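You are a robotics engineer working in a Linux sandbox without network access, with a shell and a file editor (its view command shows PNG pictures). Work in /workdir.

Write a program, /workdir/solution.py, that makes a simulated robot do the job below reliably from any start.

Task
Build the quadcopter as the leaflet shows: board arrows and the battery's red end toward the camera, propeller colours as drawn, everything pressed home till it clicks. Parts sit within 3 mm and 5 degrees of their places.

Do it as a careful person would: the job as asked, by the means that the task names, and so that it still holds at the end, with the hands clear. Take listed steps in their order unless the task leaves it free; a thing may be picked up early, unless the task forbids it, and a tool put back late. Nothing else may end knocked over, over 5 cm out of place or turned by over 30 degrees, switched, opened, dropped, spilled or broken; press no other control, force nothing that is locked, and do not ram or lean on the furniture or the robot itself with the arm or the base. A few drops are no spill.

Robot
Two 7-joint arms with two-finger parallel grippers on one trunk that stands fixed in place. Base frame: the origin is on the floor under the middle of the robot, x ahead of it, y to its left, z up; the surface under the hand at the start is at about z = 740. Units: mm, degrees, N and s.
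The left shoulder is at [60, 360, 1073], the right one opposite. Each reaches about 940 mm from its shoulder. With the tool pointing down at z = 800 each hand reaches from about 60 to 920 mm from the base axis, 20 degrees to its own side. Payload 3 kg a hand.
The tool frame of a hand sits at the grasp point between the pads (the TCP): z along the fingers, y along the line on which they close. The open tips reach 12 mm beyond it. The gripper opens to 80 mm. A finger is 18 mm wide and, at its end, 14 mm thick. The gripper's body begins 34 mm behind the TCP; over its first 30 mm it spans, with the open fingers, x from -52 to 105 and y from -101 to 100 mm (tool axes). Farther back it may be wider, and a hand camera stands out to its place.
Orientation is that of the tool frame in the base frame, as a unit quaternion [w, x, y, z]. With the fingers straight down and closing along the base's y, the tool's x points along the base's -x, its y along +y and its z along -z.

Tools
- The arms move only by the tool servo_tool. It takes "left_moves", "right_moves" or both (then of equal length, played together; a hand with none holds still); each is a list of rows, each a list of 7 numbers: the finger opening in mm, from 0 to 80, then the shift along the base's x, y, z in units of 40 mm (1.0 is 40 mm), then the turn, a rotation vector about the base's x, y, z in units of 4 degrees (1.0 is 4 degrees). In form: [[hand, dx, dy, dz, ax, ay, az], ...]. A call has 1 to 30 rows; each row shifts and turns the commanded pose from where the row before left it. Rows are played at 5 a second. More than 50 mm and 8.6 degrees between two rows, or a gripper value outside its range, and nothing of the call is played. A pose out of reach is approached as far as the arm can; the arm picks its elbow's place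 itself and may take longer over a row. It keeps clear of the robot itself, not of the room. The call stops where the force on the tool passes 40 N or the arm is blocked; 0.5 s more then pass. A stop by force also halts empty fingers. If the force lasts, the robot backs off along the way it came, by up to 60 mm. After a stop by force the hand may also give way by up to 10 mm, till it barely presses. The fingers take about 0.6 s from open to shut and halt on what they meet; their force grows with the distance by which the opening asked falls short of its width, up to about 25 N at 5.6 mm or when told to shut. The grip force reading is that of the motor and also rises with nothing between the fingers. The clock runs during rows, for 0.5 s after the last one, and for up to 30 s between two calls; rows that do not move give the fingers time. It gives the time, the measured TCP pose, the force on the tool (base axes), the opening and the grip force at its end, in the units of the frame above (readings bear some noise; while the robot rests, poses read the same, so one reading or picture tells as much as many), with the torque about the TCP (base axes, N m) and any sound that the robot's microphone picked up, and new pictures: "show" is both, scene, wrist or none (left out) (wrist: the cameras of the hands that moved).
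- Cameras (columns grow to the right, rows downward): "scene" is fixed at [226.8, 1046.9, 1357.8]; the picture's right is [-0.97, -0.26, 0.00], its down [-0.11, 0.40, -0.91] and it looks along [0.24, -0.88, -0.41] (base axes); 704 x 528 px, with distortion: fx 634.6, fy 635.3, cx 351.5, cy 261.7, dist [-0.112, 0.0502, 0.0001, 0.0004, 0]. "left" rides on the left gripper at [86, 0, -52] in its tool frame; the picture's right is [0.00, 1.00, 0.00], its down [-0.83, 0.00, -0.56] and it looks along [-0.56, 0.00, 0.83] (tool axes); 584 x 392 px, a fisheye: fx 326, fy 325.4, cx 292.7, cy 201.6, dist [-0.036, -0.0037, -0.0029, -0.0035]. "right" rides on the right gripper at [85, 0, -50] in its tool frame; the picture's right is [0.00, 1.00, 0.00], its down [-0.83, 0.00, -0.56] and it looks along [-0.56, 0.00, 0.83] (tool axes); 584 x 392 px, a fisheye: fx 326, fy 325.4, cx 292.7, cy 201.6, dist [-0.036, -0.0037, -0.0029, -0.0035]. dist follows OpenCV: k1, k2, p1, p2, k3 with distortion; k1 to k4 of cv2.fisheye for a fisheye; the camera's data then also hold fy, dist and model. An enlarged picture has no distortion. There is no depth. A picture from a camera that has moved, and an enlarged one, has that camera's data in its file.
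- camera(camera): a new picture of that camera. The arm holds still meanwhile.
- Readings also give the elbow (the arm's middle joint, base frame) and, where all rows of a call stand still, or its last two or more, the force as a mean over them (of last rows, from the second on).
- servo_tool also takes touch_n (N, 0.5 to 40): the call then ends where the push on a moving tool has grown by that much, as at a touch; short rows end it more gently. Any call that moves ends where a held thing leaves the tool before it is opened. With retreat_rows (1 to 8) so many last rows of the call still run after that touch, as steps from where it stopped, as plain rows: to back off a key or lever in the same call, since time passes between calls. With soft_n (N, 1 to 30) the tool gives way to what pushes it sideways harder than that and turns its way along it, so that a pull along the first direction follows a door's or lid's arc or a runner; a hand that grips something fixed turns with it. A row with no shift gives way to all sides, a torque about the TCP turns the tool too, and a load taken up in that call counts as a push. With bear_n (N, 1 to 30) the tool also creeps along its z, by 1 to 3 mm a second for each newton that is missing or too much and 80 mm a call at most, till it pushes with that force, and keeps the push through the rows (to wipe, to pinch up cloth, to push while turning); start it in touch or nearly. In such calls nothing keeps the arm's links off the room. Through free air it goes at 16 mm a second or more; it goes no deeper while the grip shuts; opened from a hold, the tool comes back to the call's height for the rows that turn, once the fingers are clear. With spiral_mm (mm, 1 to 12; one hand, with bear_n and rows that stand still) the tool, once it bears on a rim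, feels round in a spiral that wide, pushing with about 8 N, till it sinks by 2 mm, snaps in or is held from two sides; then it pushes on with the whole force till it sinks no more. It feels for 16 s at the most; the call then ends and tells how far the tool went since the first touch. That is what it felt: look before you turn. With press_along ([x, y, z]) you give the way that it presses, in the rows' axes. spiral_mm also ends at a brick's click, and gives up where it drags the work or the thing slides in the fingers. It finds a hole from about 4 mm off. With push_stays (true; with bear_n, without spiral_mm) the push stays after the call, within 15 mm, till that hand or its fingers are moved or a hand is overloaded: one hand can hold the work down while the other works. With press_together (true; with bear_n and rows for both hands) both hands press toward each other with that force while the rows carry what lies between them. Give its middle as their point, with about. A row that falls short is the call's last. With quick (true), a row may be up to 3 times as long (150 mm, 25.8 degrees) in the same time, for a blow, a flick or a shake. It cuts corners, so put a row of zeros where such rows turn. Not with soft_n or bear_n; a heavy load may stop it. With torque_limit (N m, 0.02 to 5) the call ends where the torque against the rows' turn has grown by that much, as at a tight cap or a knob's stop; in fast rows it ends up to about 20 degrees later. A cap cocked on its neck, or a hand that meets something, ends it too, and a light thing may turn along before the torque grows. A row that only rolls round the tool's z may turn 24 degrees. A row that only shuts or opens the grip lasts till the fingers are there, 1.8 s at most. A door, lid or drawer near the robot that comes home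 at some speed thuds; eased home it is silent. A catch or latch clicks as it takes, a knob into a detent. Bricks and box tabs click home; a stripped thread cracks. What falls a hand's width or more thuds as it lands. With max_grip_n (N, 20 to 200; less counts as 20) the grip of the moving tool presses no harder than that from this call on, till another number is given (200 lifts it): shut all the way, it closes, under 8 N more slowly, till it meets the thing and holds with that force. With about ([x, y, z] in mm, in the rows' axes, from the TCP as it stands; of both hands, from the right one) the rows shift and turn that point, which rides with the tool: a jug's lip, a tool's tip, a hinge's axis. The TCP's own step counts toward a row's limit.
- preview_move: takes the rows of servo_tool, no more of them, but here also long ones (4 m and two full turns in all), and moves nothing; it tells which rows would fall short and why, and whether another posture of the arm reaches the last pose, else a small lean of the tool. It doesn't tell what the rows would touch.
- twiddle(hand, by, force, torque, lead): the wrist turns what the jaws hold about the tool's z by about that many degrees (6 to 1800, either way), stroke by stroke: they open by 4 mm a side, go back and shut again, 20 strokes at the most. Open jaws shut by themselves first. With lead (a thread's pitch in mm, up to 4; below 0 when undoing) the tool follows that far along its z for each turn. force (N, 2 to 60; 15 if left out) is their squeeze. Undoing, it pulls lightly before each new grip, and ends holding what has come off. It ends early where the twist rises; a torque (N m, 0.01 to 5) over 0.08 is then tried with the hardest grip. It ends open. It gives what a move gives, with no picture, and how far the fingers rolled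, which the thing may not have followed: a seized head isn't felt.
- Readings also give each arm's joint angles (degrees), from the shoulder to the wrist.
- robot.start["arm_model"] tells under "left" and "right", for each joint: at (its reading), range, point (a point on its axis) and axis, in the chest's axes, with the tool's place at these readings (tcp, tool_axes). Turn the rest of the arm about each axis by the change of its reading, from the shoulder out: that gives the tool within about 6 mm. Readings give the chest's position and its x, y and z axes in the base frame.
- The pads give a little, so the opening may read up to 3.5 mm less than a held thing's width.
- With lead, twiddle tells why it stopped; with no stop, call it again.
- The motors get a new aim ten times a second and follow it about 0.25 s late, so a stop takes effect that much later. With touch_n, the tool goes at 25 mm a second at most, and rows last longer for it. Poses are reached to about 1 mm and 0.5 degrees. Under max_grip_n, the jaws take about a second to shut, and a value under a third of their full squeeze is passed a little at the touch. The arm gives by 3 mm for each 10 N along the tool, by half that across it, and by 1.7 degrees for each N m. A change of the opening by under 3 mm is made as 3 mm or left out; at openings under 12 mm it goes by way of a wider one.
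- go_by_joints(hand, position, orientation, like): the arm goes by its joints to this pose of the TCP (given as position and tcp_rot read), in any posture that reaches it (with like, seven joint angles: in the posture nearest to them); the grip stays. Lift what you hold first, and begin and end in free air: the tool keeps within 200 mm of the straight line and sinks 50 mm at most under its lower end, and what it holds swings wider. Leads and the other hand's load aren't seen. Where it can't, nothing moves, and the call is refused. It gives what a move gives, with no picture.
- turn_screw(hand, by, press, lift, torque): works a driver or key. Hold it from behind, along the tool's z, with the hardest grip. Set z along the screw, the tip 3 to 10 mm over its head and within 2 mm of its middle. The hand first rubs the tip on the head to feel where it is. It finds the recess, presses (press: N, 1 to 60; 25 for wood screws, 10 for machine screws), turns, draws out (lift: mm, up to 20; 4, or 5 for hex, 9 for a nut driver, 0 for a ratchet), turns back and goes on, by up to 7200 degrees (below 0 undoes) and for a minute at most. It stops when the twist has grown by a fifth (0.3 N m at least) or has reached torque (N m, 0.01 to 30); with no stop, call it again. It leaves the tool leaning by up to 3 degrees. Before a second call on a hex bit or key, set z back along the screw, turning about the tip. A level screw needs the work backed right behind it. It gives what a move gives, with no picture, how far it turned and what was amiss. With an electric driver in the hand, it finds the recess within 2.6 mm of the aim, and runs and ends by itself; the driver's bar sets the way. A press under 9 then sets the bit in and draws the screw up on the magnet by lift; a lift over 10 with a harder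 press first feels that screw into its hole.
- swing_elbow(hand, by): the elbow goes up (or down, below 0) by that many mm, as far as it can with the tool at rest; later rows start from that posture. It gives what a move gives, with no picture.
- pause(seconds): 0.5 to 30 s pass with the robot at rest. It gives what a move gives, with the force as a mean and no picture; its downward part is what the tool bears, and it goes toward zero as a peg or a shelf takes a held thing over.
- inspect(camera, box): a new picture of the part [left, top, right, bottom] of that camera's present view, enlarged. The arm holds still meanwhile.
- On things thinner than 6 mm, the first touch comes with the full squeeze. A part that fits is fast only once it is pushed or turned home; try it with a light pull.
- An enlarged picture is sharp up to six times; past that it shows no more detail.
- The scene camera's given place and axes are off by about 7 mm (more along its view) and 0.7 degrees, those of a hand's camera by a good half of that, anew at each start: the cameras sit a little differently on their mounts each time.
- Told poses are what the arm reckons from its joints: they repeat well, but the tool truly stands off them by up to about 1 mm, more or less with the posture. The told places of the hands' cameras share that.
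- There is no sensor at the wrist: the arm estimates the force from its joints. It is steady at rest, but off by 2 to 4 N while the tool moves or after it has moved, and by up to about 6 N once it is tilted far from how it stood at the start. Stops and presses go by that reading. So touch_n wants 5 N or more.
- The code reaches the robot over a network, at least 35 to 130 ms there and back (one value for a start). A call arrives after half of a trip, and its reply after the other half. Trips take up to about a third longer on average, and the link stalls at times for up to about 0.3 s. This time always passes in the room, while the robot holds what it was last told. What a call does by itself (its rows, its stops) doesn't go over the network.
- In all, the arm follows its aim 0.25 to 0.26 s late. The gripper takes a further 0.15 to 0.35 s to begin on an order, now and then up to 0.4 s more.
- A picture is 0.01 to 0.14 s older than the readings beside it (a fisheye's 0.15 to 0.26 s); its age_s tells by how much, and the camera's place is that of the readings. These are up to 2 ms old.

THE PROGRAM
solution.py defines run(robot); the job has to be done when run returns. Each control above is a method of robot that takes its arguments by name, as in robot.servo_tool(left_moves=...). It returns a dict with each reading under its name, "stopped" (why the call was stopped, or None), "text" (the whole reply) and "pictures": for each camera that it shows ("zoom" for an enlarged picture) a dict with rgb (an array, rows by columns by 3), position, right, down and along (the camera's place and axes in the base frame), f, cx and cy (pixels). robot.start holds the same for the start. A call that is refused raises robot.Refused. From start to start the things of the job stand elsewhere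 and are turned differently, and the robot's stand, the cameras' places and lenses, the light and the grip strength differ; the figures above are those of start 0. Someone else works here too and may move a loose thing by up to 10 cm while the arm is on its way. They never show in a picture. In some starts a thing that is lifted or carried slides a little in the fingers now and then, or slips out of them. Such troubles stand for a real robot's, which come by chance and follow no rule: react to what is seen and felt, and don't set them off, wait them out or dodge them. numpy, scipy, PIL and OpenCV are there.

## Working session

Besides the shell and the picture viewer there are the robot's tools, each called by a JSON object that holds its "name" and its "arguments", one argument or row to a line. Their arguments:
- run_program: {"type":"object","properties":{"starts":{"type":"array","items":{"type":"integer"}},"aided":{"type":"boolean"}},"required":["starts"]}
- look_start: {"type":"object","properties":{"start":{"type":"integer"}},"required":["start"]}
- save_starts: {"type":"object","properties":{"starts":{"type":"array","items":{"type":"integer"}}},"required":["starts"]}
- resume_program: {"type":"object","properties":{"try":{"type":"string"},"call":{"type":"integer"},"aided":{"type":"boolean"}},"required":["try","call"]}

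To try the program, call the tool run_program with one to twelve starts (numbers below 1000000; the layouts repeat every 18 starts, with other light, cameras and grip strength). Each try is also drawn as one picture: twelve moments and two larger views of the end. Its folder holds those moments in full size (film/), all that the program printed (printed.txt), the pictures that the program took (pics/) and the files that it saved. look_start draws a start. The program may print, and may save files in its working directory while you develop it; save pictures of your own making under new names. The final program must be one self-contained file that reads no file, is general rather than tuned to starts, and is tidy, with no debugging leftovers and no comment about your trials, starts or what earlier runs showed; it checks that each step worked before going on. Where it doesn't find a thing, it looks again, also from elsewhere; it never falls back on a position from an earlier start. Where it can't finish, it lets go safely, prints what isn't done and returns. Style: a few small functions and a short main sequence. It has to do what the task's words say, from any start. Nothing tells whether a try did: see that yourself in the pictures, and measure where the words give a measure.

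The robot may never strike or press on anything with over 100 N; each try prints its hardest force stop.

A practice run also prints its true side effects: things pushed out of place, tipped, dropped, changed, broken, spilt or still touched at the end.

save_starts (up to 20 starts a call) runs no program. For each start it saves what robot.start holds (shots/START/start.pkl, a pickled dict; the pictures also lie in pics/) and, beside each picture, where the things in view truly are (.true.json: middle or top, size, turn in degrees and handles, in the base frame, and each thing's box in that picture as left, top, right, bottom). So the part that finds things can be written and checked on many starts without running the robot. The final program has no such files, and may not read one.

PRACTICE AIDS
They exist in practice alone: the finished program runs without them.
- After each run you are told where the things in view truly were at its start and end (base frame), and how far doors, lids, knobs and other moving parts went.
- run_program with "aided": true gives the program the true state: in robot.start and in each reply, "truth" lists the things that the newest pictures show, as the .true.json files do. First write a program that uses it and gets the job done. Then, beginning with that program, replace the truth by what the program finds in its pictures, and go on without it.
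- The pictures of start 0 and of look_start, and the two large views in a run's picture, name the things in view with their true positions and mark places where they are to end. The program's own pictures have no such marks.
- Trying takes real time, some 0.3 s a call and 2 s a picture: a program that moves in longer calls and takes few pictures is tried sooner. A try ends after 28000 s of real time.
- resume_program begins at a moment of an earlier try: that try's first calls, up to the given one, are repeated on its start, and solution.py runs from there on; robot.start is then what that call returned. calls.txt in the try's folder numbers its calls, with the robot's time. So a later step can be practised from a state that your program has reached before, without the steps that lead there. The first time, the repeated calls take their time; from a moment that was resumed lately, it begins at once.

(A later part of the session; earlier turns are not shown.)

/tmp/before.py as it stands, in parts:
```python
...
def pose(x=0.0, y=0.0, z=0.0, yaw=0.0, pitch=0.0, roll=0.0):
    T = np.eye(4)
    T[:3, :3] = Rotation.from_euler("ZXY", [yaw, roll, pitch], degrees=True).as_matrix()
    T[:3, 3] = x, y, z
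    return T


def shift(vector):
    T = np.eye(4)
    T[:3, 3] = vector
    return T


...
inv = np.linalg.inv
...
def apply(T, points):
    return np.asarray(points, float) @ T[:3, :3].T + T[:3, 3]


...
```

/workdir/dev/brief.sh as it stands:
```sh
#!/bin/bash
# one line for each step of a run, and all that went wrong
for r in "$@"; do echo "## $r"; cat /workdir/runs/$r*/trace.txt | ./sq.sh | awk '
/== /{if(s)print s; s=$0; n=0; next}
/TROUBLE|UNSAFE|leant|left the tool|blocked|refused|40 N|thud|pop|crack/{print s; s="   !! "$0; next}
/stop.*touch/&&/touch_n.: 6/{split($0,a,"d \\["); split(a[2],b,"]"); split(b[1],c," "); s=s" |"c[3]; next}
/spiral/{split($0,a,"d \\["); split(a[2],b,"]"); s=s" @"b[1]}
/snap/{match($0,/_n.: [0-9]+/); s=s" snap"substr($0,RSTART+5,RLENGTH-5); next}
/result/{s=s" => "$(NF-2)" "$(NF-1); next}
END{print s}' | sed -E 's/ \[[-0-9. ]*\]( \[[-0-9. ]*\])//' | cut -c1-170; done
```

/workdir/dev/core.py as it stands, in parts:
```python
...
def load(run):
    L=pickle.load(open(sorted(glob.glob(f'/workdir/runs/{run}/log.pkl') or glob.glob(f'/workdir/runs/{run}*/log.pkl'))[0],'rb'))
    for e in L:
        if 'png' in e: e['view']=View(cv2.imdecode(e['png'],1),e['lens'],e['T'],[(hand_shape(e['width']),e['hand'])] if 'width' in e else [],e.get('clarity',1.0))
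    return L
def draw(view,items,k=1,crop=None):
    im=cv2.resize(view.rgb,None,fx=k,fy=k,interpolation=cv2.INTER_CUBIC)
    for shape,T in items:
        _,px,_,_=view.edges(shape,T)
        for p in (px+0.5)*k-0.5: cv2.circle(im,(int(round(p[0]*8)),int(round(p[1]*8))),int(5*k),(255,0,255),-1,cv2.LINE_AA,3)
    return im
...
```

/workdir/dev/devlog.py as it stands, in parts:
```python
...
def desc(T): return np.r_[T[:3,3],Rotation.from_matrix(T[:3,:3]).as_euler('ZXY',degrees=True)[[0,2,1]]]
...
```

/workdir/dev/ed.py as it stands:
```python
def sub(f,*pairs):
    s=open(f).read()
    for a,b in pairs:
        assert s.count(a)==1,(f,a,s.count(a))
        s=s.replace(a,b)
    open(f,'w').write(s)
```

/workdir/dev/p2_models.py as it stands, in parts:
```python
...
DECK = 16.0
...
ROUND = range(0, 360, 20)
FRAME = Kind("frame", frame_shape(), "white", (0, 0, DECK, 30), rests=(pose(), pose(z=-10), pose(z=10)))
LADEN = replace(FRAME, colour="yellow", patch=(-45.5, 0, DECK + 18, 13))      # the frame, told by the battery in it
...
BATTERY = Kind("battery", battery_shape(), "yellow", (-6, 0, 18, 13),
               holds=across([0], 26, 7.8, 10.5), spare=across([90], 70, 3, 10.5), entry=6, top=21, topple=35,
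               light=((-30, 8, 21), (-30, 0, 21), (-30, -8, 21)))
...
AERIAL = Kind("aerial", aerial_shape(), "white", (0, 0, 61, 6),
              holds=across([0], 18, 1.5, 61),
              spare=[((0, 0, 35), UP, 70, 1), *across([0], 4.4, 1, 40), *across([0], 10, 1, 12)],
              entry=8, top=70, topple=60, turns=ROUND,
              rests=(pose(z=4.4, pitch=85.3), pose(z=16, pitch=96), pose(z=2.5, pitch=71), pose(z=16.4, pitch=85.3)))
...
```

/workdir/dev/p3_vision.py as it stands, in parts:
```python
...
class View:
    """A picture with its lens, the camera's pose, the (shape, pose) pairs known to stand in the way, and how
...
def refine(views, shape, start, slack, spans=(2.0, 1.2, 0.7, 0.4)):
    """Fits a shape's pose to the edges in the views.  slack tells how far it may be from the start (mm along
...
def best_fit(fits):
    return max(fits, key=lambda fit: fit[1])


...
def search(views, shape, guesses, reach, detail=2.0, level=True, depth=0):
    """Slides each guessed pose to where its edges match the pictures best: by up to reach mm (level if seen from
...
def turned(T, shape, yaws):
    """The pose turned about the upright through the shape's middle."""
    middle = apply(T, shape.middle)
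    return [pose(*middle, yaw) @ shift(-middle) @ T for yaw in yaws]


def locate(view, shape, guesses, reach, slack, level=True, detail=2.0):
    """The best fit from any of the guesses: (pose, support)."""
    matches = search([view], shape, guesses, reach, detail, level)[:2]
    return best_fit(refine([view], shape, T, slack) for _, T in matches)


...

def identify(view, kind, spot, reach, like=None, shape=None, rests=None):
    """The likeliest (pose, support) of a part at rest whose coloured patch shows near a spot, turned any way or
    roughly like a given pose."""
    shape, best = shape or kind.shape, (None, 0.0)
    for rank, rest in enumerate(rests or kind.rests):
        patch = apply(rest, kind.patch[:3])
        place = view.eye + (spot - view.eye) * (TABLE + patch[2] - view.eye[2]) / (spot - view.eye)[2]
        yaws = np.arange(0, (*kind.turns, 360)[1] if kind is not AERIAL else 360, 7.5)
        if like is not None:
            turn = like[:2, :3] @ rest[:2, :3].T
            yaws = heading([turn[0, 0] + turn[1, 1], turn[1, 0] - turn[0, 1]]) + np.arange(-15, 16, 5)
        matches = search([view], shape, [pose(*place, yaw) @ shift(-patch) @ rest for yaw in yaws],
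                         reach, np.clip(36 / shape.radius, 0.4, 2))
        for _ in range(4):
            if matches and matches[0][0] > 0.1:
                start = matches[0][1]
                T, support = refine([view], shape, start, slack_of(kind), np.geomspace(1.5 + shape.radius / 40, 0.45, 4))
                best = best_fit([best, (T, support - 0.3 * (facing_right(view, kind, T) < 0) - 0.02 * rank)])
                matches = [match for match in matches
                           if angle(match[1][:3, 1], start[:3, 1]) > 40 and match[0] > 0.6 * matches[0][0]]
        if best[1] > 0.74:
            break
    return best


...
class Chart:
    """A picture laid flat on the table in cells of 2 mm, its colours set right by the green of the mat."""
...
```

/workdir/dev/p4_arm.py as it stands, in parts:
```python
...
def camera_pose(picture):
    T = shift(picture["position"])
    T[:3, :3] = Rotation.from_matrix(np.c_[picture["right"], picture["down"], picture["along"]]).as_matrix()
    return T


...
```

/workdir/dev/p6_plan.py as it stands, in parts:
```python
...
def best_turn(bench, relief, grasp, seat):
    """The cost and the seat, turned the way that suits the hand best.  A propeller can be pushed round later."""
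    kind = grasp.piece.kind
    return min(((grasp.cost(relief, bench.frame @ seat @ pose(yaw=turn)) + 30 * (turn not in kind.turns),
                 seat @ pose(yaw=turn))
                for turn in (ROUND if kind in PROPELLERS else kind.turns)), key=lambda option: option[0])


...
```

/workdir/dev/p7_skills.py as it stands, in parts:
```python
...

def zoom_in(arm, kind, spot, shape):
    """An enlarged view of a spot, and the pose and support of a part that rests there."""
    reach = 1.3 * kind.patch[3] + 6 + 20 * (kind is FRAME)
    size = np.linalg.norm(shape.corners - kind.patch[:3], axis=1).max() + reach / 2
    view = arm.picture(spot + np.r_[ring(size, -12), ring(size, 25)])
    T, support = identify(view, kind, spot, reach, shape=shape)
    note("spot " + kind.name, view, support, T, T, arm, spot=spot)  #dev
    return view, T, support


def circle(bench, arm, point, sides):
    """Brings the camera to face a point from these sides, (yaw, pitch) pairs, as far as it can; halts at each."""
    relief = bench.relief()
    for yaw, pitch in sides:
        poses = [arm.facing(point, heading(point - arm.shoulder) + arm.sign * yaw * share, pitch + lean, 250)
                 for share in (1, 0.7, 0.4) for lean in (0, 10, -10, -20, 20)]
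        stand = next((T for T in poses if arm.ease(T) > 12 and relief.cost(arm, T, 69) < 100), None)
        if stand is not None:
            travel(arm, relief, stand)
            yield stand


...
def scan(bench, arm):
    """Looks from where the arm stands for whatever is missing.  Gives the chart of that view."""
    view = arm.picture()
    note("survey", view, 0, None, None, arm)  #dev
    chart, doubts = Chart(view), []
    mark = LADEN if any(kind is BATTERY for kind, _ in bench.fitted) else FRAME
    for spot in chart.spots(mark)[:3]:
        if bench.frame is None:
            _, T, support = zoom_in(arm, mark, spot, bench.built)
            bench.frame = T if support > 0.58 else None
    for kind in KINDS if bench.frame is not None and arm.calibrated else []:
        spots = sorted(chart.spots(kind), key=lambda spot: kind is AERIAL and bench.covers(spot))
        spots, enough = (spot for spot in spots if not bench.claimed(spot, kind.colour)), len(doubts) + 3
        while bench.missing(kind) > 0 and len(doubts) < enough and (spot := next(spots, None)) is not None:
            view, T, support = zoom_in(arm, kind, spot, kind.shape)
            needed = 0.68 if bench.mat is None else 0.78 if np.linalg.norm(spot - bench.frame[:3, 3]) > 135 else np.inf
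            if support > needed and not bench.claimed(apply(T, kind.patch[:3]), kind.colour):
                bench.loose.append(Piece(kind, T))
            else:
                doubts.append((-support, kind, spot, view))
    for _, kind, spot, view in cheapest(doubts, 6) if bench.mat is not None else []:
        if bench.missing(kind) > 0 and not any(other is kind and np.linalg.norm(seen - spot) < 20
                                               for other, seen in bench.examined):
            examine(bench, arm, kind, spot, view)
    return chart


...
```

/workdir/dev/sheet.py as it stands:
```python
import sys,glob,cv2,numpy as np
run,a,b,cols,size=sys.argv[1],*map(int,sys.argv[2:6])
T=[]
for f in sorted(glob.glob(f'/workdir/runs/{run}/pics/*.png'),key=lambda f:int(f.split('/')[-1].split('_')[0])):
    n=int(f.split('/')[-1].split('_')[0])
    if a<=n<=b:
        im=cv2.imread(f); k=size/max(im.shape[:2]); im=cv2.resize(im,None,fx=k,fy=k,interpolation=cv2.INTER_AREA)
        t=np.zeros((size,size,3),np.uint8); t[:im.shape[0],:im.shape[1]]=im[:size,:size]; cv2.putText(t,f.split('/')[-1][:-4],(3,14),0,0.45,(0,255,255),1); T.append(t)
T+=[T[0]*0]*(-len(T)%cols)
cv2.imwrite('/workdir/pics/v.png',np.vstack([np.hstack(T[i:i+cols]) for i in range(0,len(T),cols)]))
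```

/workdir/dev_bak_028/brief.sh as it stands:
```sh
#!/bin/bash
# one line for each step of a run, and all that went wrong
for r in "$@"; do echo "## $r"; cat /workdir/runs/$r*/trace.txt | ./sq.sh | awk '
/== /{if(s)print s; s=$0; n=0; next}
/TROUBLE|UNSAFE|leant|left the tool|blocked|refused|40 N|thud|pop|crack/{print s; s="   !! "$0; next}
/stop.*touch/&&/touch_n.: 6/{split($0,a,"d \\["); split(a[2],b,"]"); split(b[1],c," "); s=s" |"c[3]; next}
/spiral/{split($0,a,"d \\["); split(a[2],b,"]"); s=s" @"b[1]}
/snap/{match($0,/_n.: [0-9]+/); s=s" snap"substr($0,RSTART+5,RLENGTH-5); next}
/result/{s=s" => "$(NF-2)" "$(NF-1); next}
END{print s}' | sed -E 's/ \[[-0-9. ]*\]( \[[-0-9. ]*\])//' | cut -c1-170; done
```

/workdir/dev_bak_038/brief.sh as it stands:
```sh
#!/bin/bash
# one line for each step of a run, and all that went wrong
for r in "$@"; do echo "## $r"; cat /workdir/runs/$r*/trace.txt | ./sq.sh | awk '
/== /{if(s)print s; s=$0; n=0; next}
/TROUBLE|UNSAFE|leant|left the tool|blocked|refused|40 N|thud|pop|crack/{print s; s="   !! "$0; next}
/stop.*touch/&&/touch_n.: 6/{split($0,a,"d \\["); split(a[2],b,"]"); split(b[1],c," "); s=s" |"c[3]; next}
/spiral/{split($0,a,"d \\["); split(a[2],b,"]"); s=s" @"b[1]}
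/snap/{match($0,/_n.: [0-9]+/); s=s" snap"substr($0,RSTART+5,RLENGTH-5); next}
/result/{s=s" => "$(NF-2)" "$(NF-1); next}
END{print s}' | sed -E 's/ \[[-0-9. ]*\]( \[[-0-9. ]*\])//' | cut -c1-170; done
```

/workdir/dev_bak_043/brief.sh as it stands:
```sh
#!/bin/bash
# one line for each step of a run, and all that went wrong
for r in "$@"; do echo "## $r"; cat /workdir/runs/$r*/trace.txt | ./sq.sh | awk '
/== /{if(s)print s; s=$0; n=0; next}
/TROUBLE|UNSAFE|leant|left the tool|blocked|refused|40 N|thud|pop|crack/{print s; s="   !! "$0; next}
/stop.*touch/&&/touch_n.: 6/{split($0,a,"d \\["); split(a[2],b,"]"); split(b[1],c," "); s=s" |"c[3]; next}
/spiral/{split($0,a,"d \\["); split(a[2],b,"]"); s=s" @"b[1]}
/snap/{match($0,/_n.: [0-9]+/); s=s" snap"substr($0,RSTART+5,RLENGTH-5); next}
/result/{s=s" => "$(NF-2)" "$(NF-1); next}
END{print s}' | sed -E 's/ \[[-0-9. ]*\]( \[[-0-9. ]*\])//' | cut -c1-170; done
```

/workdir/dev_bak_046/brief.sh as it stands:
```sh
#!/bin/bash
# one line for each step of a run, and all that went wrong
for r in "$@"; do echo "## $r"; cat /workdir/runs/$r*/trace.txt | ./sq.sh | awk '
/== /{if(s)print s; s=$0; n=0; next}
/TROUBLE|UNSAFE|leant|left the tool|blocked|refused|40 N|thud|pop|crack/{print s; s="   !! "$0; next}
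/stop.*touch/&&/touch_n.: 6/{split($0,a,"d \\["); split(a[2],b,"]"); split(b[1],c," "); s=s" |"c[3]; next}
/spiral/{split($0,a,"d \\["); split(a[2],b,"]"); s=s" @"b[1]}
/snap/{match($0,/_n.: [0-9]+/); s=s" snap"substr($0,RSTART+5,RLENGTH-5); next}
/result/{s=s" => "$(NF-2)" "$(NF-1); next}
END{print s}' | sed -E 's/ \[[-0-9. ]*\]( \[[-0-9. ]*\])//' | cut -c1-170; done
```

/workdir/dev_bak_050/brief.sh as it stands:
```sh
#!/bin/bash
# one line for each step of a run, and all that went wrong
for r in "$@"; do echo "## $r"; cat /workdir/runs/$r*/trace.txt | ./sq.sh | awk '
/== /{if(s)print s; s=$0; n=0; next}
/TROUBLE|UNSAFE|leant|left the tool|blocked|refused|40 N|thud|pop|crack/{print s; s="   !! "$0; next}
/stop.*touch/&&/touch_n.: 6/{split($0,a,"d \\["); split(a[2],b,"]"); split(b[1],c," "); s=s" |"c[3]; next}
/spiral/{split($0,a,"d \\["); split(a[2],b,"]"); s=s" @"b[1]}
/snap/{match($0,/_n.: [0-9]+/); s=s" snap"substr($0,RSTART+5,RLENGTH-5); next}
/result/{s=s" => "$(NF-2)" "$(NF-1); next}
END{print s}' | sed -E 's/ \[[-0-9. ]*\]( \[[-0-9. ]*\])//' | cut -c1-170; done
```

View /workdir/pics/v.png

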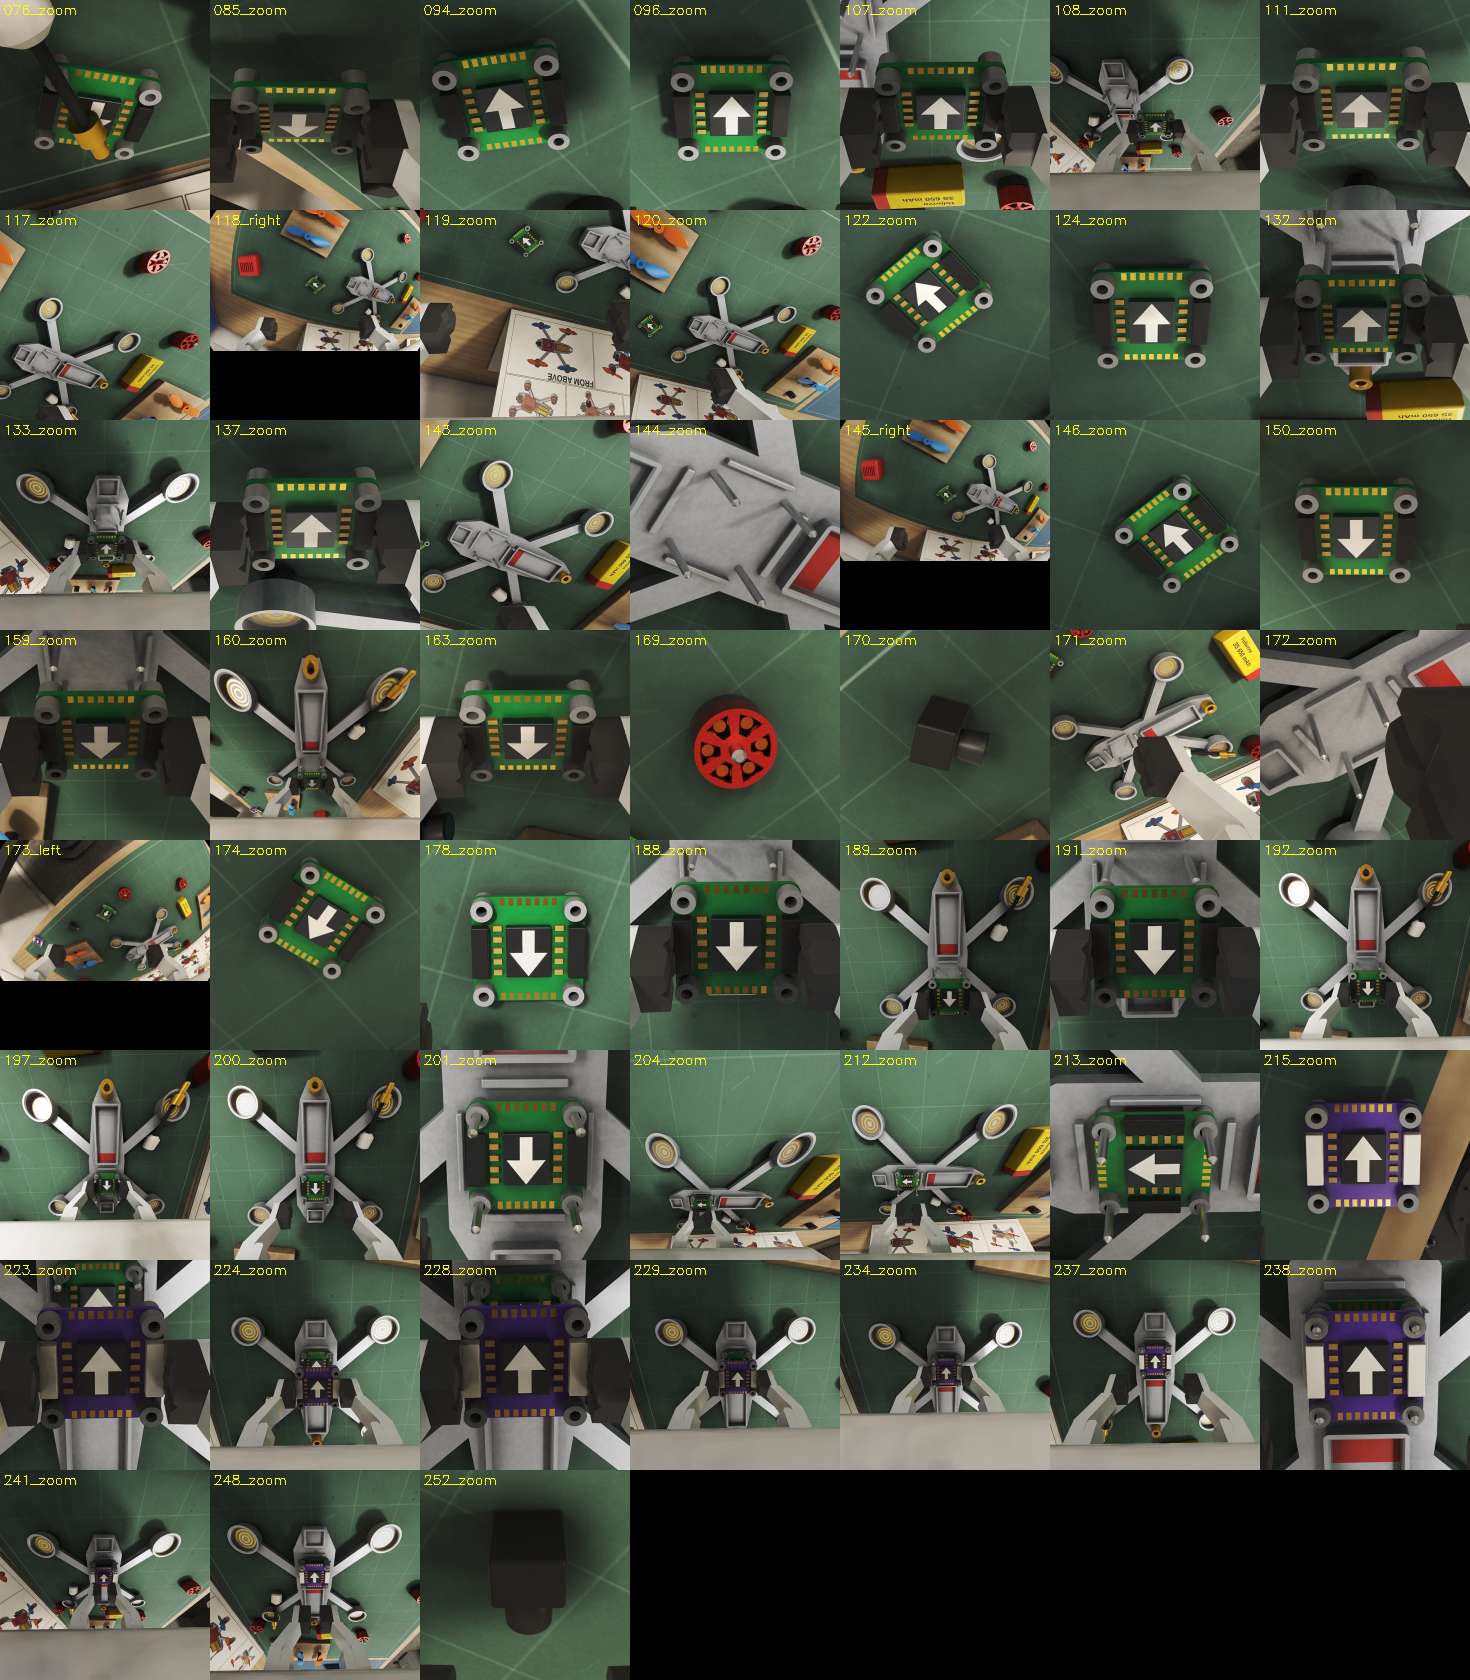

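```bash
cd /workdir/dev; cat core.py | head -40; cat /workdir/runs/050_start2010/pics/133_zoom.json; echo; sed -n 108,124p /workdir/runs/050_start2010/calls.txt | tr '\n' ';'
```

```text
import glob,pickle,os,sys
for f in sorted(glob.glob('/workdir/dev/p[0-9]_*.py'))+['/workdir/dev/devlog.py']: exec(compile(open(f).read(),f,'exec'))
def load(run):
    L=pickle.load(open(sorted(glob.glob(f'/workdir/runs/{run}/log.pkl') or glob.glob(f'/workdir/runs/{run}*/log.pkl'))[0],'rb'))
    for e in L:
        if 'png' in e: e['view']=View(cv2.imdecode(e['png'],1),e['lens'],e['T'],[(hand_shape(e['width']),e['hand'])] if 'width' in e else [],e.get('clarity',1.0))
    return L
def draw(view,items,k=1,crop=None):
    im=cv2.resize(view.rgb,None,fx=k,fy=k,interpolation=cv2.INTER_CUBIC)
    for shape,T in items:
        _,px,_,_=view.edges(shape,T)
        for p in (px+0.5)*k-0.5: cv2.circle(im,(int(round(p[0]*8)),int(round(p[1]*8))),int(5*k),(255,0,255),-1,cv2.LINE_AA,3)
    return im
from mont import mont
BYNAME={k.name:k for k in KINDS+[FRAME]}
class Fake:
    def __init__(s,n): s.start=pickle.load(open(f'/workdir/shots/{n}/start.pkl','rb'))
{"position": [673.2, -70.6, 857.4], "right": [-0.9999, 0.0119, -0.0001], "down": [0.0096, 0.8211, 0.5707], "along": [0.0068, 0.5708, -0.8211], "f": 251.4, "cx": 288.9, "cy": 254.3, "age_s": 0.208}
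108 178.9 s servo_tool;109 181.8 s servo_tool;110 181.8 s inspect;111 182.0 s inspect;112 184.8 s servo_tool;113 187.6 s servo_tool;114 187.7 s inspect;115 190.4 s servo_tool;116 191.7 s servo_tool;117 193.4 s servo_tool;118 196.0 s servo_tool;119 196.1 s inspect;120 197.0 s inspect;121 197.4 s camera;122 197.7 s inspect;123 202.2 s servo_tool;124 207.6 s servo_tool;
```

```bash
cd /workdir/dev; python3 sheet.py 050_start2009 440 540 7 200
```

```text
(no output)
```

View /workdir/pics/v.png

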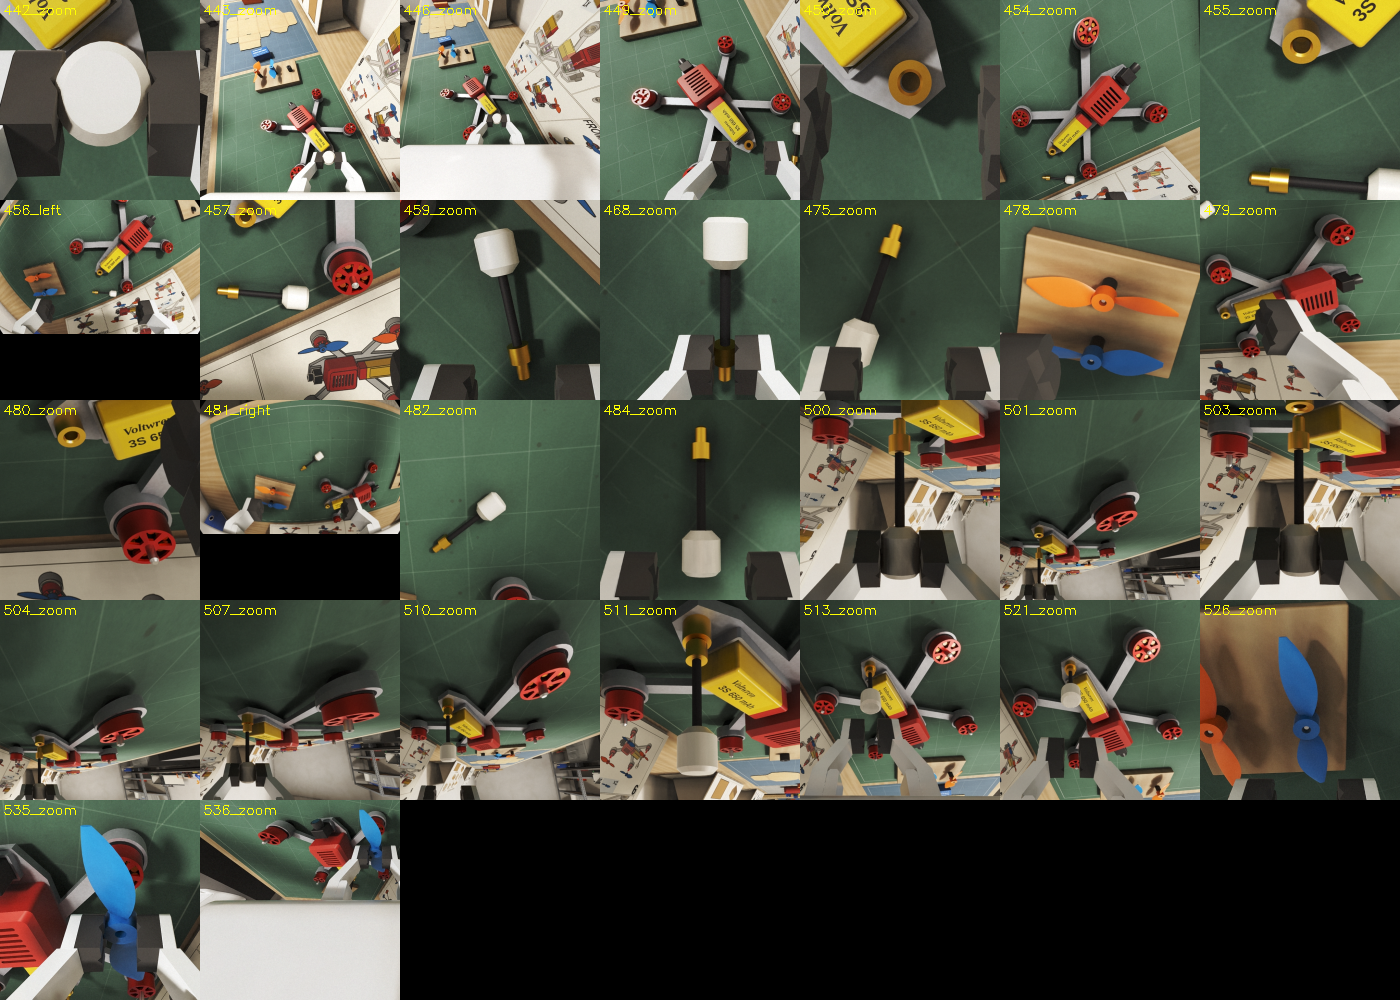

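```bash
cd /workdir/dev; for r in /workdir/runs/0{36,38,40,45,46,47}_*; do ./brief.sh $(basename $r) >/dev/null; awk -v r=$(basename $r) '/== aerial/{if(s)print s; n=split($0,a,"[][]"); split(a[6],b," "); s=r" pitch "int(b[5]); on=1; next} on&&/touch_n.: 6/&&/d \[/{split($0,a,"d \\["); split(a[2],b,"]"); split(b[1],c," "); s=s" |"c[3]} on&&/spiral/{s=s" feel"} on&&/load aerial/{split($0,a,"load aerial "); split(a[2],b," "); s=s" L"b[1]} on&&/TROUBLE/{s=s" TROUBLE "$5" "$6" "$7" "$8" "$9} /result|== (relay|right|drag|blue|orange)/{if(on&&s)print s; s=""; on=0}' $r/trace.txt; done | awk 'NF>3' | sort -k3,3n | cut -c1-110
```

```text
040_start1080 pitch -64 L0.9 L0.87 |0.58 |0.72
046_start1110 pitch -64 L0.83 L0.83 |1.3 |1.4
047_start1116 pitch -64 L0.75 L0.7 |0.79 |1.27
047_start1130 pitch -58 L0.82 L0.82 |7.38 |1.79
047_start1118 pitch -46 L0.84 L0.86 |7.85 |0.88
036_start37 pitch -45 TROUBLE drop [668.8 64.4]  
036_start43 pitch -45 TROUBLE drop [610. 78.5]  
036_start44 pitch -45 L0.76 L0.78 |8.22 feel |1.35
036_start44 pitch -45 TROUBLE drop [577.2 44.3]  
038_start1009 pitch -45 L0.78 L0.8 |7.51 |0.98
038_start1011 pitch -45 L0.81 L0.79 |0.4 |1.11
038_start1013 pitch -45 L0.72 L0.77 |1.51 |1.08
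038_start1015 pitch -45 L0.72 TROUBLE frame has moved [602.84 117.32] L0.89
038_start1015 pitch -45 L0.72 TROUBLE frame has moved [602.84 117.32] L0.9
038_start1015 pitch -45 L0.72 TROUBLE frame has moved [602.84 117.32] L0.91
038_start1015 pitch -45 L0.73 TROUBLE frame has moved [602.84 117.32] L0.92
038_start1015 pitch -45 L0.73 TROUBLE frame has moved [602.84 117.32] L0.92
038_start1015 pitch -45 L0.74 TROUBLE frame has moved [602.84 117.32] L0.9
038_start1015 pitch -45 L0.74 TROUBLE frame has moved [602.84 117.32] L0.9
038_start1015 pitch -45 L0.74 TROUBLE frame has moved [602.84 117.32] L0.91
038_start1015 pitch -45 L0.74 TROUBLE frame has moved [602.84 117.32] L0.92
038_start1015 pitch -45 L0.75 TROUBLE frame has moved [602.84 117.32] L0.9
038_start1015 pitch -45 L0.75 TROUBLE frame has moved [602.84 117.32] L0.91
038_start1015 pitch -45 L0.75 TROUBLE frame has moved [602.84 117.32] L0.91
038_start1015 pitch -45 L0.75 TROUBLE frame has moved [602.84 117.32] L0.92
038_start1015 pitch -45 L0.76 TROUBLE frame has moved [602.84 117.32] L0.92
038_start1015 pitch -45 L0.77 TROUBLE frame has moved [602.84 117.32] L0.9
038_start1015 pitch -45 L0.77 TROUBLE frame has moved [602.84 117.32] L0.92
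038_start1015 pitch -45 L0.78 TROUBLE frame has moved [602.84 117.32] L0.91
038_start1015 pitch -45 L0.78 TROUBLE frame has moved [602.84 117.32] L0.92
038_start1015 pitch -45 L0.79 TROUBLE frame has moved [602.84 117.32] L0.91
038_start1015 pitch -45 L0.79 TROUBLE frame has moved [602.84 117.32] L0.92
038_start1016 pitch -45 L0.86 L0.83 |7.7 |1.39
038_start1017 pitch -45 L0.8 L0.83 |1.51 |1.82
038_start1018 pitch -45 L0.81 L0.84 |8.63 feel |1.2
038_start1020 pitch -45 L0.86 L0.84 |1.56 |2.25
040_start1081 pitch -45 L0.82 L0.83 |0.48 |1.04
040_start1081 pitch -45 TROUBLE hand was stopped on its
040_start1082 pitch -45 L0.8 L0.9 |1.26 |0.79
040_start1086 pitch -45 L0.72 L0.76 |0.49 |0.95
040_start1093 pitch -45 L0.85 L0.87 |0.64 |1.49
040_start1095 pitch -45 L0.8 L0.81 |8.56 |1.92
040_start1097 pitch -45 L0.68 L0.72 |0.64 |1.4
045_start1101 pitch -45 L0.79 L0.82 |1.87 |0.82
045_start1105 pitch -45 L0.81 L0.82 |8.65 feel |3.21
045_start1115 pitch -45 L0.8 L0.78 |6.73 |1.08
046_start1102 pitch -45 L0.83 L0.82 |1.52 |1.13
046_start1107 pitch -45 L0.83 L0.81 |1.58 |1.53
046_start1108 pitch -45 L0.83 L0.78 |1.66 |1.23
047_start1117 pitch -45 L0.85 L0.86 |6.77 |1.54
047_start1121 pitch -45 L0.86 L0.83 |0.7 |1.38
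047_start1122 pitch -45 L0.83 L0.82 |1.34 |0.83
047_start1124 pitch -45 L0.8 L0.8 |1.38 |1.13
047_start1129 pitch -45 L0.88 L0.86 |0.77 |1.56
047_start1131 pitch -45 L0.81 L0.81 |1.04 |1.35
036_start43 pitch -44 L0.68 L0.7 |0.63 |3.38
038_start1022 pitch -44 L0.9 L0.9 |0.97 |1.62
040_start1084 pitch -44 L0.84 L0.81 |1.16 |1.44
038_start1022 pitch -43 TROUBLE is in the way of
047_start1130 pitch -43 TROUBLE is in the way of
036_start37 pitch 58 L0.99 L0.99 |0.11 |1.01
038_start1022 pitch 58 TROUBLE is in the way of
038_start1024 pitch 58 L0.78 L0.79 |0.68 |0.79
040_start1091 pitch 58 L0.82 L0.83 |0.45 |2.06
045_start1114 pitch 58 L0.77 L0.78 |0.86 |1.49
047_start1127 pitch 58 L0.89 L0.88 |7.85 feel |0.78
047_start1130 pitch 58 TROUBLE is in the way of
```

```bash
cd /workdir/dev; cat > f2010.py <<'E'
from core import *
import json
ims=[]
for n in (117,120,133,143,160,171,189,192):
    f=f'/workdir/runs/050_start2010/pics/{n}_zoom'; j=json.load(open(f+'.json')); rgb=cv2.imread(f+'.png')[...,::-1].copy()
    v=View(rgb,j,camera_pose(j),[],0.82)
    g=pose(666,36,740,-91)
    fits=[refine([v],FRAME.shape,s,[15,15,15,3,3,3],(4,3,2,1.2,0.7,0.4)) for _,s in search([v],FRAME.shape,[pose(z=z)@T for z in (-5,0,5) for T in turned(g,FRAME.shape,range(-9,10,3))],25,1.0)[:4]]
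    T,s=best_fit(fits); print(n,round(s,2),desc(T)); ims.append(cv2.resize(draw(v,[(FRAME.shape,T)]),(450,450)))
cv2.imwrite('/workdir/pics/v.png',np.vstack([np.hstack(ims[:4]),np.hstack(ims[4:])])[...,::-1])
E
python3 f2010.py
```

```text
117 1.03 [673.32  41.37 738.16 -90.52  -0.34   0.3 ]
120 1.01 [673.25  41.29 738.15 -90.52  -0.34   0.3 ]
133 0.89 [670.23  41.98 739.65 -90.63   0.24   0.44]
143 1.03 [673.53  41.25 738.25 -90.5   -0.33   0.28]
160 0.97 [672.62  38.55 737.81 -90.68   0.16   0.05]
171 0.99 [672.16  41.96 736.7  -90.68   0.32  -0.2 ]
189 0.87 [674.02  36.5  738.86 -90.46  -0.25  -0.42]
192 0.9 [674.    36.47 738.79 -90.45  -0.22  -0.41]
```

View /workdir/pics/v.png

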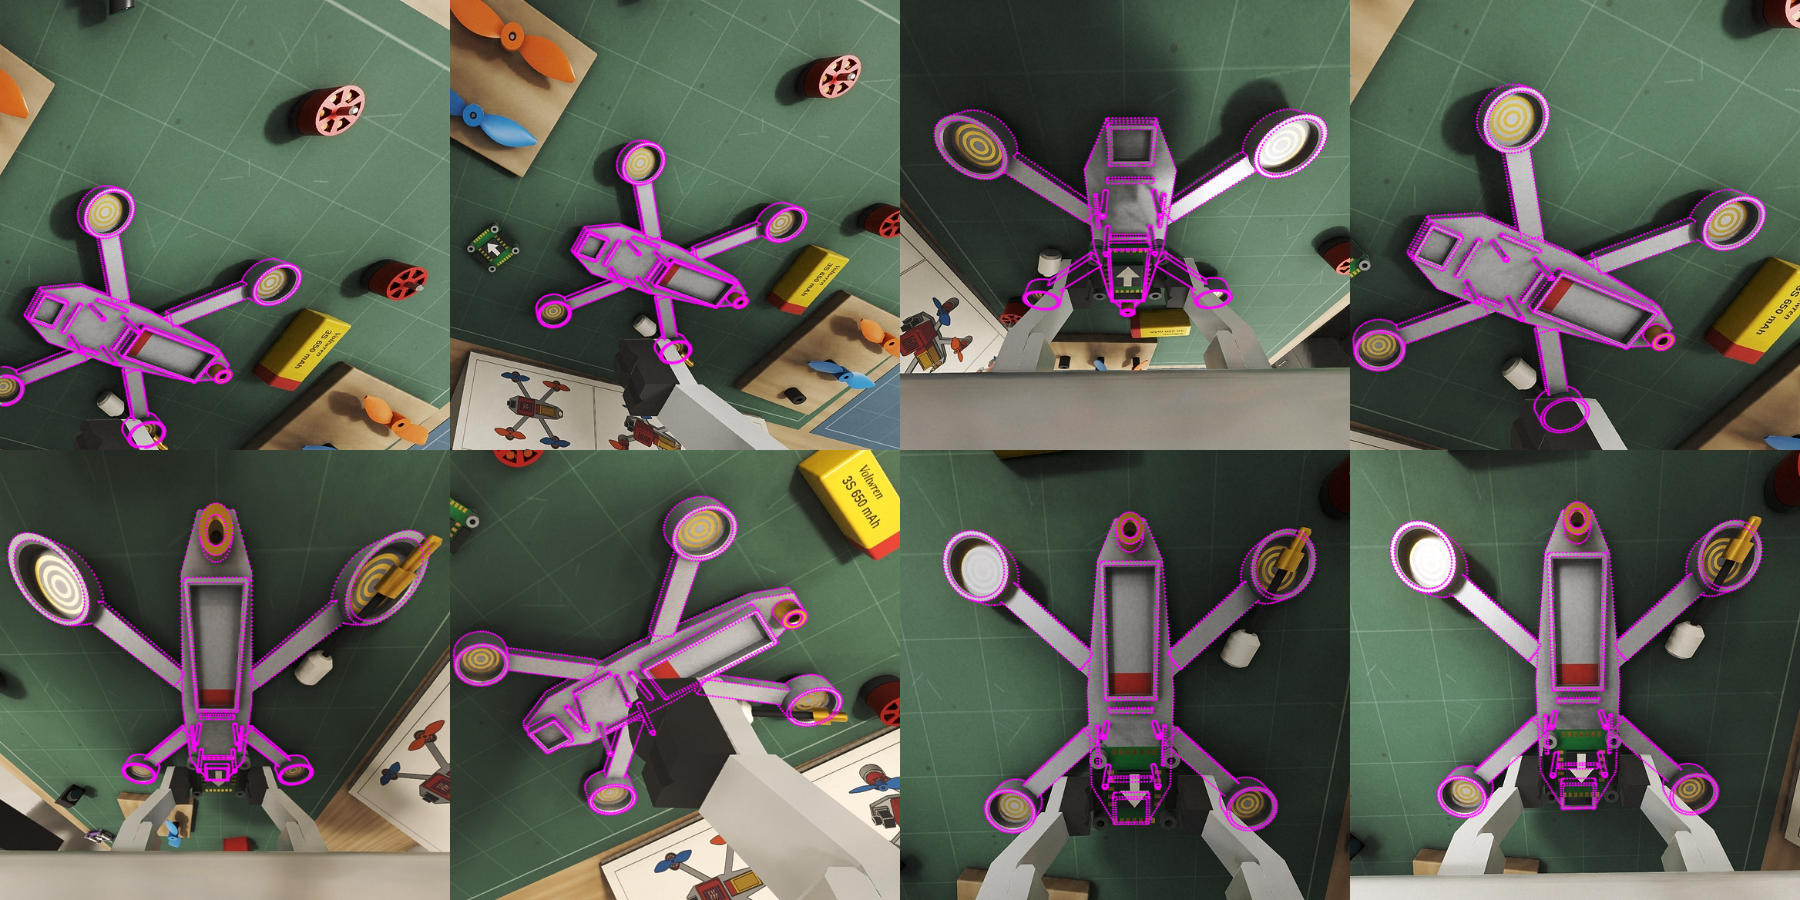

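```bash
cd /workdir/dev; cat > g2010.py <<'E'
from core import *
import json
def V(n):
    f=f'/workdir/runs/050_start2010/pics/{n}'; j=json.load(open(f+'.json')); rgb=cv2.imread(f+'.png')[...,::-1].copy()
    return View(rgb,j,camera_pose(j),[],0.82)
for n in ('108_zoom','133_zoom','160_zoom','189_zoom'): v=V(n); print(n,v.eye,v.T[:3,2])
v=V('118_right'); mount=np.eye(4)
spots=Chart(v).spots(FRAME)[:3]; print(spots)
z=V('120_zoom')
for spot in spots:
    for r in FRAME.rests:
        T,s=identify(z,FRAME,spot,65,rests=[r]); print(spot,r[2,3],round(s,2),None if T is None else desc(T))
z=V('117_zoom'); old=pose(619,40,740,-90); slack=[3, 3, 0.7, 0.2, 0.2, 2]
g=turned(old,FRAME.shape,range(-9,10,3))
for T,s in (refine([z],FRAME.shape,old,slack,(3,2,1.2,.7,.5)),locate(z,FRAME.shape,g,25,slack,True,1.0),locate(z,FRAME.shape,g,5,slack,False,1.0)): print(round(s,2),desc(T))
E
python3 g2010.py
```

```text
108_zoom [619.8 -77.5 867.3] [ 0.    0.56 -0.83]
133_zoom [673.2 -70.6 857.4] [ 0.01  0.57 -0.82]
160_zoom [674.7 100.  859.7] [-0.01 -0.56 -0.83]
189_zoom [673.9  70.  897.5] [-0.01 -0.23 -0.97]
[[872.5 -59.5 752. ]
 [670.5   2.5 752. ]
 [420.5  78.5 752. ]]
[872.5 -59.5 752. ] 0.0 0.48 [844.91 -90.93 739.9  -75.09   0.     0.03]
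[872.5 -59.5 752. ] -10.0 0.46 [855.7  -85.12 730.05 -75.96   0.05  -0.04]
[872.5 -59.5 752. ] 10.0 0.46 [835.05 -95.22 749.97 -74.95   0.07  -0.02]
[670.5   2.5 752. ] 0.0 0.6 [670.89  41.64 739.75  89.68   0.12  -0.18]
[670.5   2.5 752. ] -10.0 0.65 [675.24  50.38 729.97 -90.7    0.1   -0.26]
[670.5   2.5 752. ] 10.0 0.61 [669.07  32.   749.81  89.69   0.23   0.12]
[420.5  78.5 752. ] 0.0 0.36 [389.48  25.32 740.    54.31   0.    -0.01]
[420.5  78.5 752. ] -10.0 0.36 [436.81 125.09 730.05 135.     0.    -0.04]
[420.5  78.5 752. ] 10.0 0.37 [ 392.64   17.25  749.98 -126.     -0.01   -0.01]
0.33 [618.94  40.47 739.45 -90.09   0.02   0.03]
0.35 [591.11  41.93 739.98 -92.84   0.09  -0.07]
0.34 [626.08  38.16 739.53 -86.67  -0.03   0.01]
```

```bash
cd /workdir/dev; python3 - <<'E'
from ed import sub
sub('p2_models.py',('''(0, 0, DECK, 30), rests=(pose(), pose(z=-10), pose(z=10)))''','''(0, 0, DECK, 30))'''))
sub('p3_vision.py',('''def identify(view, kind, spot, reach, like=None, shape=None, rests=None):''','''def identify(view, kind, spot, reach, like=None, rests=None):'''),
('''    shape, best = shape or kind.shape, (None, 0.0)''','''    shape, best = kind.shape, (None, 0.0)'''),
('''        matches = search([view], shape, [pose(*place, yaw) @ shift(-patch) @ rest for yaw in yaws],
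                         reach, np.clip(36 / shape.radius, 0.4, 2))
''','''        for span in (reach, 18) if reach > 40 else (reach,):      # a long slide changes the perspective
            matches = search([view], shape, [pose(*place, yaw) @ shift(-patch) @ rest for yaw in yaws],
                             span, np.clip(36 / shape.radius, 0.4, 2))
            place = apply(matches[0][1], kind.patch[:3])
'''))
sub('p6_plan.py',('''  A propeller can be pushed round later."""
    kind = grasp.piece.kind
''','''  A propeller can be pushed round later,
    and the aerial's head should not hide its plug from the camera."""
    kind = grasp.piece.kind
    blind = kind is AERIAL and np.linalg.norm((grasp.G @ grasp.arm.mount)[:2, 3]) < 35
'''),("30 * (turn not in kind.turns),\n","30 * (turn not in kind.turns) + 80 * blind,\n"))
sub('p7_skills.py',('''def zoom_in(arm, kind, spot, shape):
    """An enlarged view of a spot, and the pose and support of a part that rests there."""
    reach = 1.3 * kind.patch[3] + 6 + 20 * (kind is FRAME)
    size = np.linalg.norm(shape.corners''','''def zoom_in(arm, kind, spot, margin=6):
    """An enlarged view of a spot, and the pose and support of a part that rests there."""
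    reach = 1.3 * kind.patch[3] + margin
    size = np.linalg.norm(kind.shape.corners'''),("identify(view, kind, spot, reach, shape=shape)","identify(view, kind, spot, reach)"),
('''    mark = LADEN if any(kind is BATTERY for kind, _ in bench.fitted) else FRAME
    for spot in chart.spots(mark)[:3]:
        if bench.frame is None:
            _, T, support = zoom_in(arm, mark, spot, bench.built)
            bench.frame = T if support > 0.58 else None
''','''    if bench.frame is None:
        bench.frame = find_frame(bench, arm, chart)
'''),("zoom_in(arm, kind, spot, kind.shape)","zoom_in(arm, kind, spot)"),
('''def circle(bench''','''def find_frame(bench, arm, chart):
    """The frame's pose, if it shows in the chart.  A camera that is not yet set right may misjudge its height."""
    kind = replace(LADEN if any(part is BATTERY for part, _ in bench.fitted) else FRAME, shape=bench.built,
                   rests=[pose(z=z) for z in ([0] if arm.calibrated else [0, -10, 10])])
    for spot in chart.spots(kind)[:3]:
        _, T, support = zoom_in(arm, kind, spot, 26)
        if support > (0.66 if arm.calibrated else 0.58):
            return T
    return None


def circle(bench'''))
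E
grep -n "shape=" p*.py | cut -c1-140
cat > g2.py <<'E'
from core import *
import json,time
def V(n):
    f=f'/workdir/runs/050_start2010/pics/{n}'; j=json.load(open(f+'.json')); rgb=cv2.imread(f+'.png')[...,::-1].copy()
    return View(rgb,j,camera_pose(j),[],0.82)
z=V('120_zoom')
for spot in ([670.5,2.5,752],[640,10,752],[700,80,752],[630,60,752]):
    t=time.time(); T,s=identify(z,FRAME,np.array(spot,float),65,rests=[pose()]); print(spot,round(s,2),desc(T),round(time.time()-t,1))
# first finds and later finds of the logged runs
K=replace(FRAME,rests=[pose(z=z) for z in (0,-10,10)])
for r in sorted(glob.glob('/workdir/runs/04[0567]_*')):
    L=load(r.split('/')[-1]); out=''
    for e in [e for e in L if e['tag']=='spot frame' and e['n']<40]:
        T,s=identify(e['view'],K,e['spot'],65); out+=f" | {e['support']:.2f}>{s:.2f} z{e['fit'][2,3]:.0f}>{T[2,3]:.0f} dyaw {desc(inv(e['fit'])@T)[3]:.0f}"
    print(r[-13:],out)
E
python3 g2.py
```

```text
p7_skills.py:108:    kind = replace(LADEN if any(part is BATTERY for part, _ in bench.fitted) else FRAME, shape=bench.built,
[670.5, 2.5, 752] 1.01 [673.14  41.04 738.46 -90.51  -0.38   0.26] 1.3
[640, 10, 752] 1.01 [673.14  41.04 738.46 -90.51  -0.38   0.26] 1.2
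[700, 80, 752] 1.01 [673.14  41.04 738.46 -90.51  -0.38   0.26] 1.2
[630, 60, 752] 1.01 [673.15  41.05 738.45 -90.51  -0.38   0.26] 1.2
040_start1080  | 0.32>0.35 z740>740 dyaw -105 | 0.76>0.77 z739>740 dyaw -0
040_start1081  | 0.80>0.79 z740>740 dyaw -0
040_start1082  | 0.71>0.72 z742>742 dyaw 0
040_start1084  | 0.25>0.27 z740>740 dyaw -46 | 0.74>0.74 z739>739 dyaw 0
040_start1086  | 0.82>0.82 z741>741 dyaw 0
040_start1087  | 0.25>0.24 z740>740 dyaw -180 | 0.81>0.80 z737>737 dyaw -0
040_start1091  | 0.82>0.82 z747>743 dyaw 0
040_start1093  | 0.20>0.23 z740>740 dyaw 14 | 0.68>0.67 z739>740 dyaw -0
040_start1095  | 0.76>0.75 z739>739 dyaw 0
040_start1097  | 0.86>0.86 z739>739 dyaw 0
045_start1101  | 0.98>0.98 z738>738 dyaw 0
045_start1105  | 0.23>0.24 z740>740 dyaw 180 | 0.76>0.77 z732>732 dyaw -0
045_start1114  | 0.34>0.33 z740>730 dyaw 180 | 0.86>0.86 z738>738 dyaw -0
045_start1115  | 0.46>0.52 z740>740 dyaw 1 | 0.26>0.25 z740>740 dyaw 7 | 0.30>0.30 z740>740 dyaw 0 | 0.26>0.27 z730>740 dyaw 0 | 0.57>0.56 z740>740 dyaw 0 | 0.21>0.21 z740>740 dyaw 52 | 0.73>0.57 z741>740 dyaw 2
046_start1102  | 0.33>0.34 z740>740 dyaw -45 | 0.98>0.98 z739>739 dyaw -0
046_start1107  | 0.63>0.89 z749>741 dyaw 0
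046_start1108  | 0.73>0.73 z742>742 dyaw 0
046_start1110  | 0.26>0.30 z740>740 dyaw 7 | 0.31>0.31 z740>740 dyaw 8 | 0.89>0.90 z743>743 dyaw 0
047_start1116  | 0.34>0.34 z740>730 dyaw -136 | 0.71>0.71 z731>731 dyaw 0
047_start1117  | 0.93>0.93 z739>739 dyaw 0
047_start1118  | 0.91>0.91 z748>748 dyaw 0
047_start1121  | 0.34>0.31 z740>740 dyaw -52 | 0.77>0.77 z738>738 dyaw -0
047_start1122  | 0.97>0.97 z744>744 dyaw 0
047_start1124  | 0.26>0.27 z740>740 dyaw -10 | 0.82>0.82 z741>741 dyaw -0
047_start1127  | 0.79>0.79 z739>739 dyaw 0
047_start1129  | 0.24>0.25 z740>740 dyaw 0 | 0.82>0.82 z739>739 dyaw 0
047_start1130  | 0.28>0.30 z740>740 dyaw 8 | 0.30>0.33 z730>730 dyaw 172 | 0.76>0.77 z739>739 dyaw -0
047_start1131  | 0.84>0.83 z738>738 dyaw -0
```

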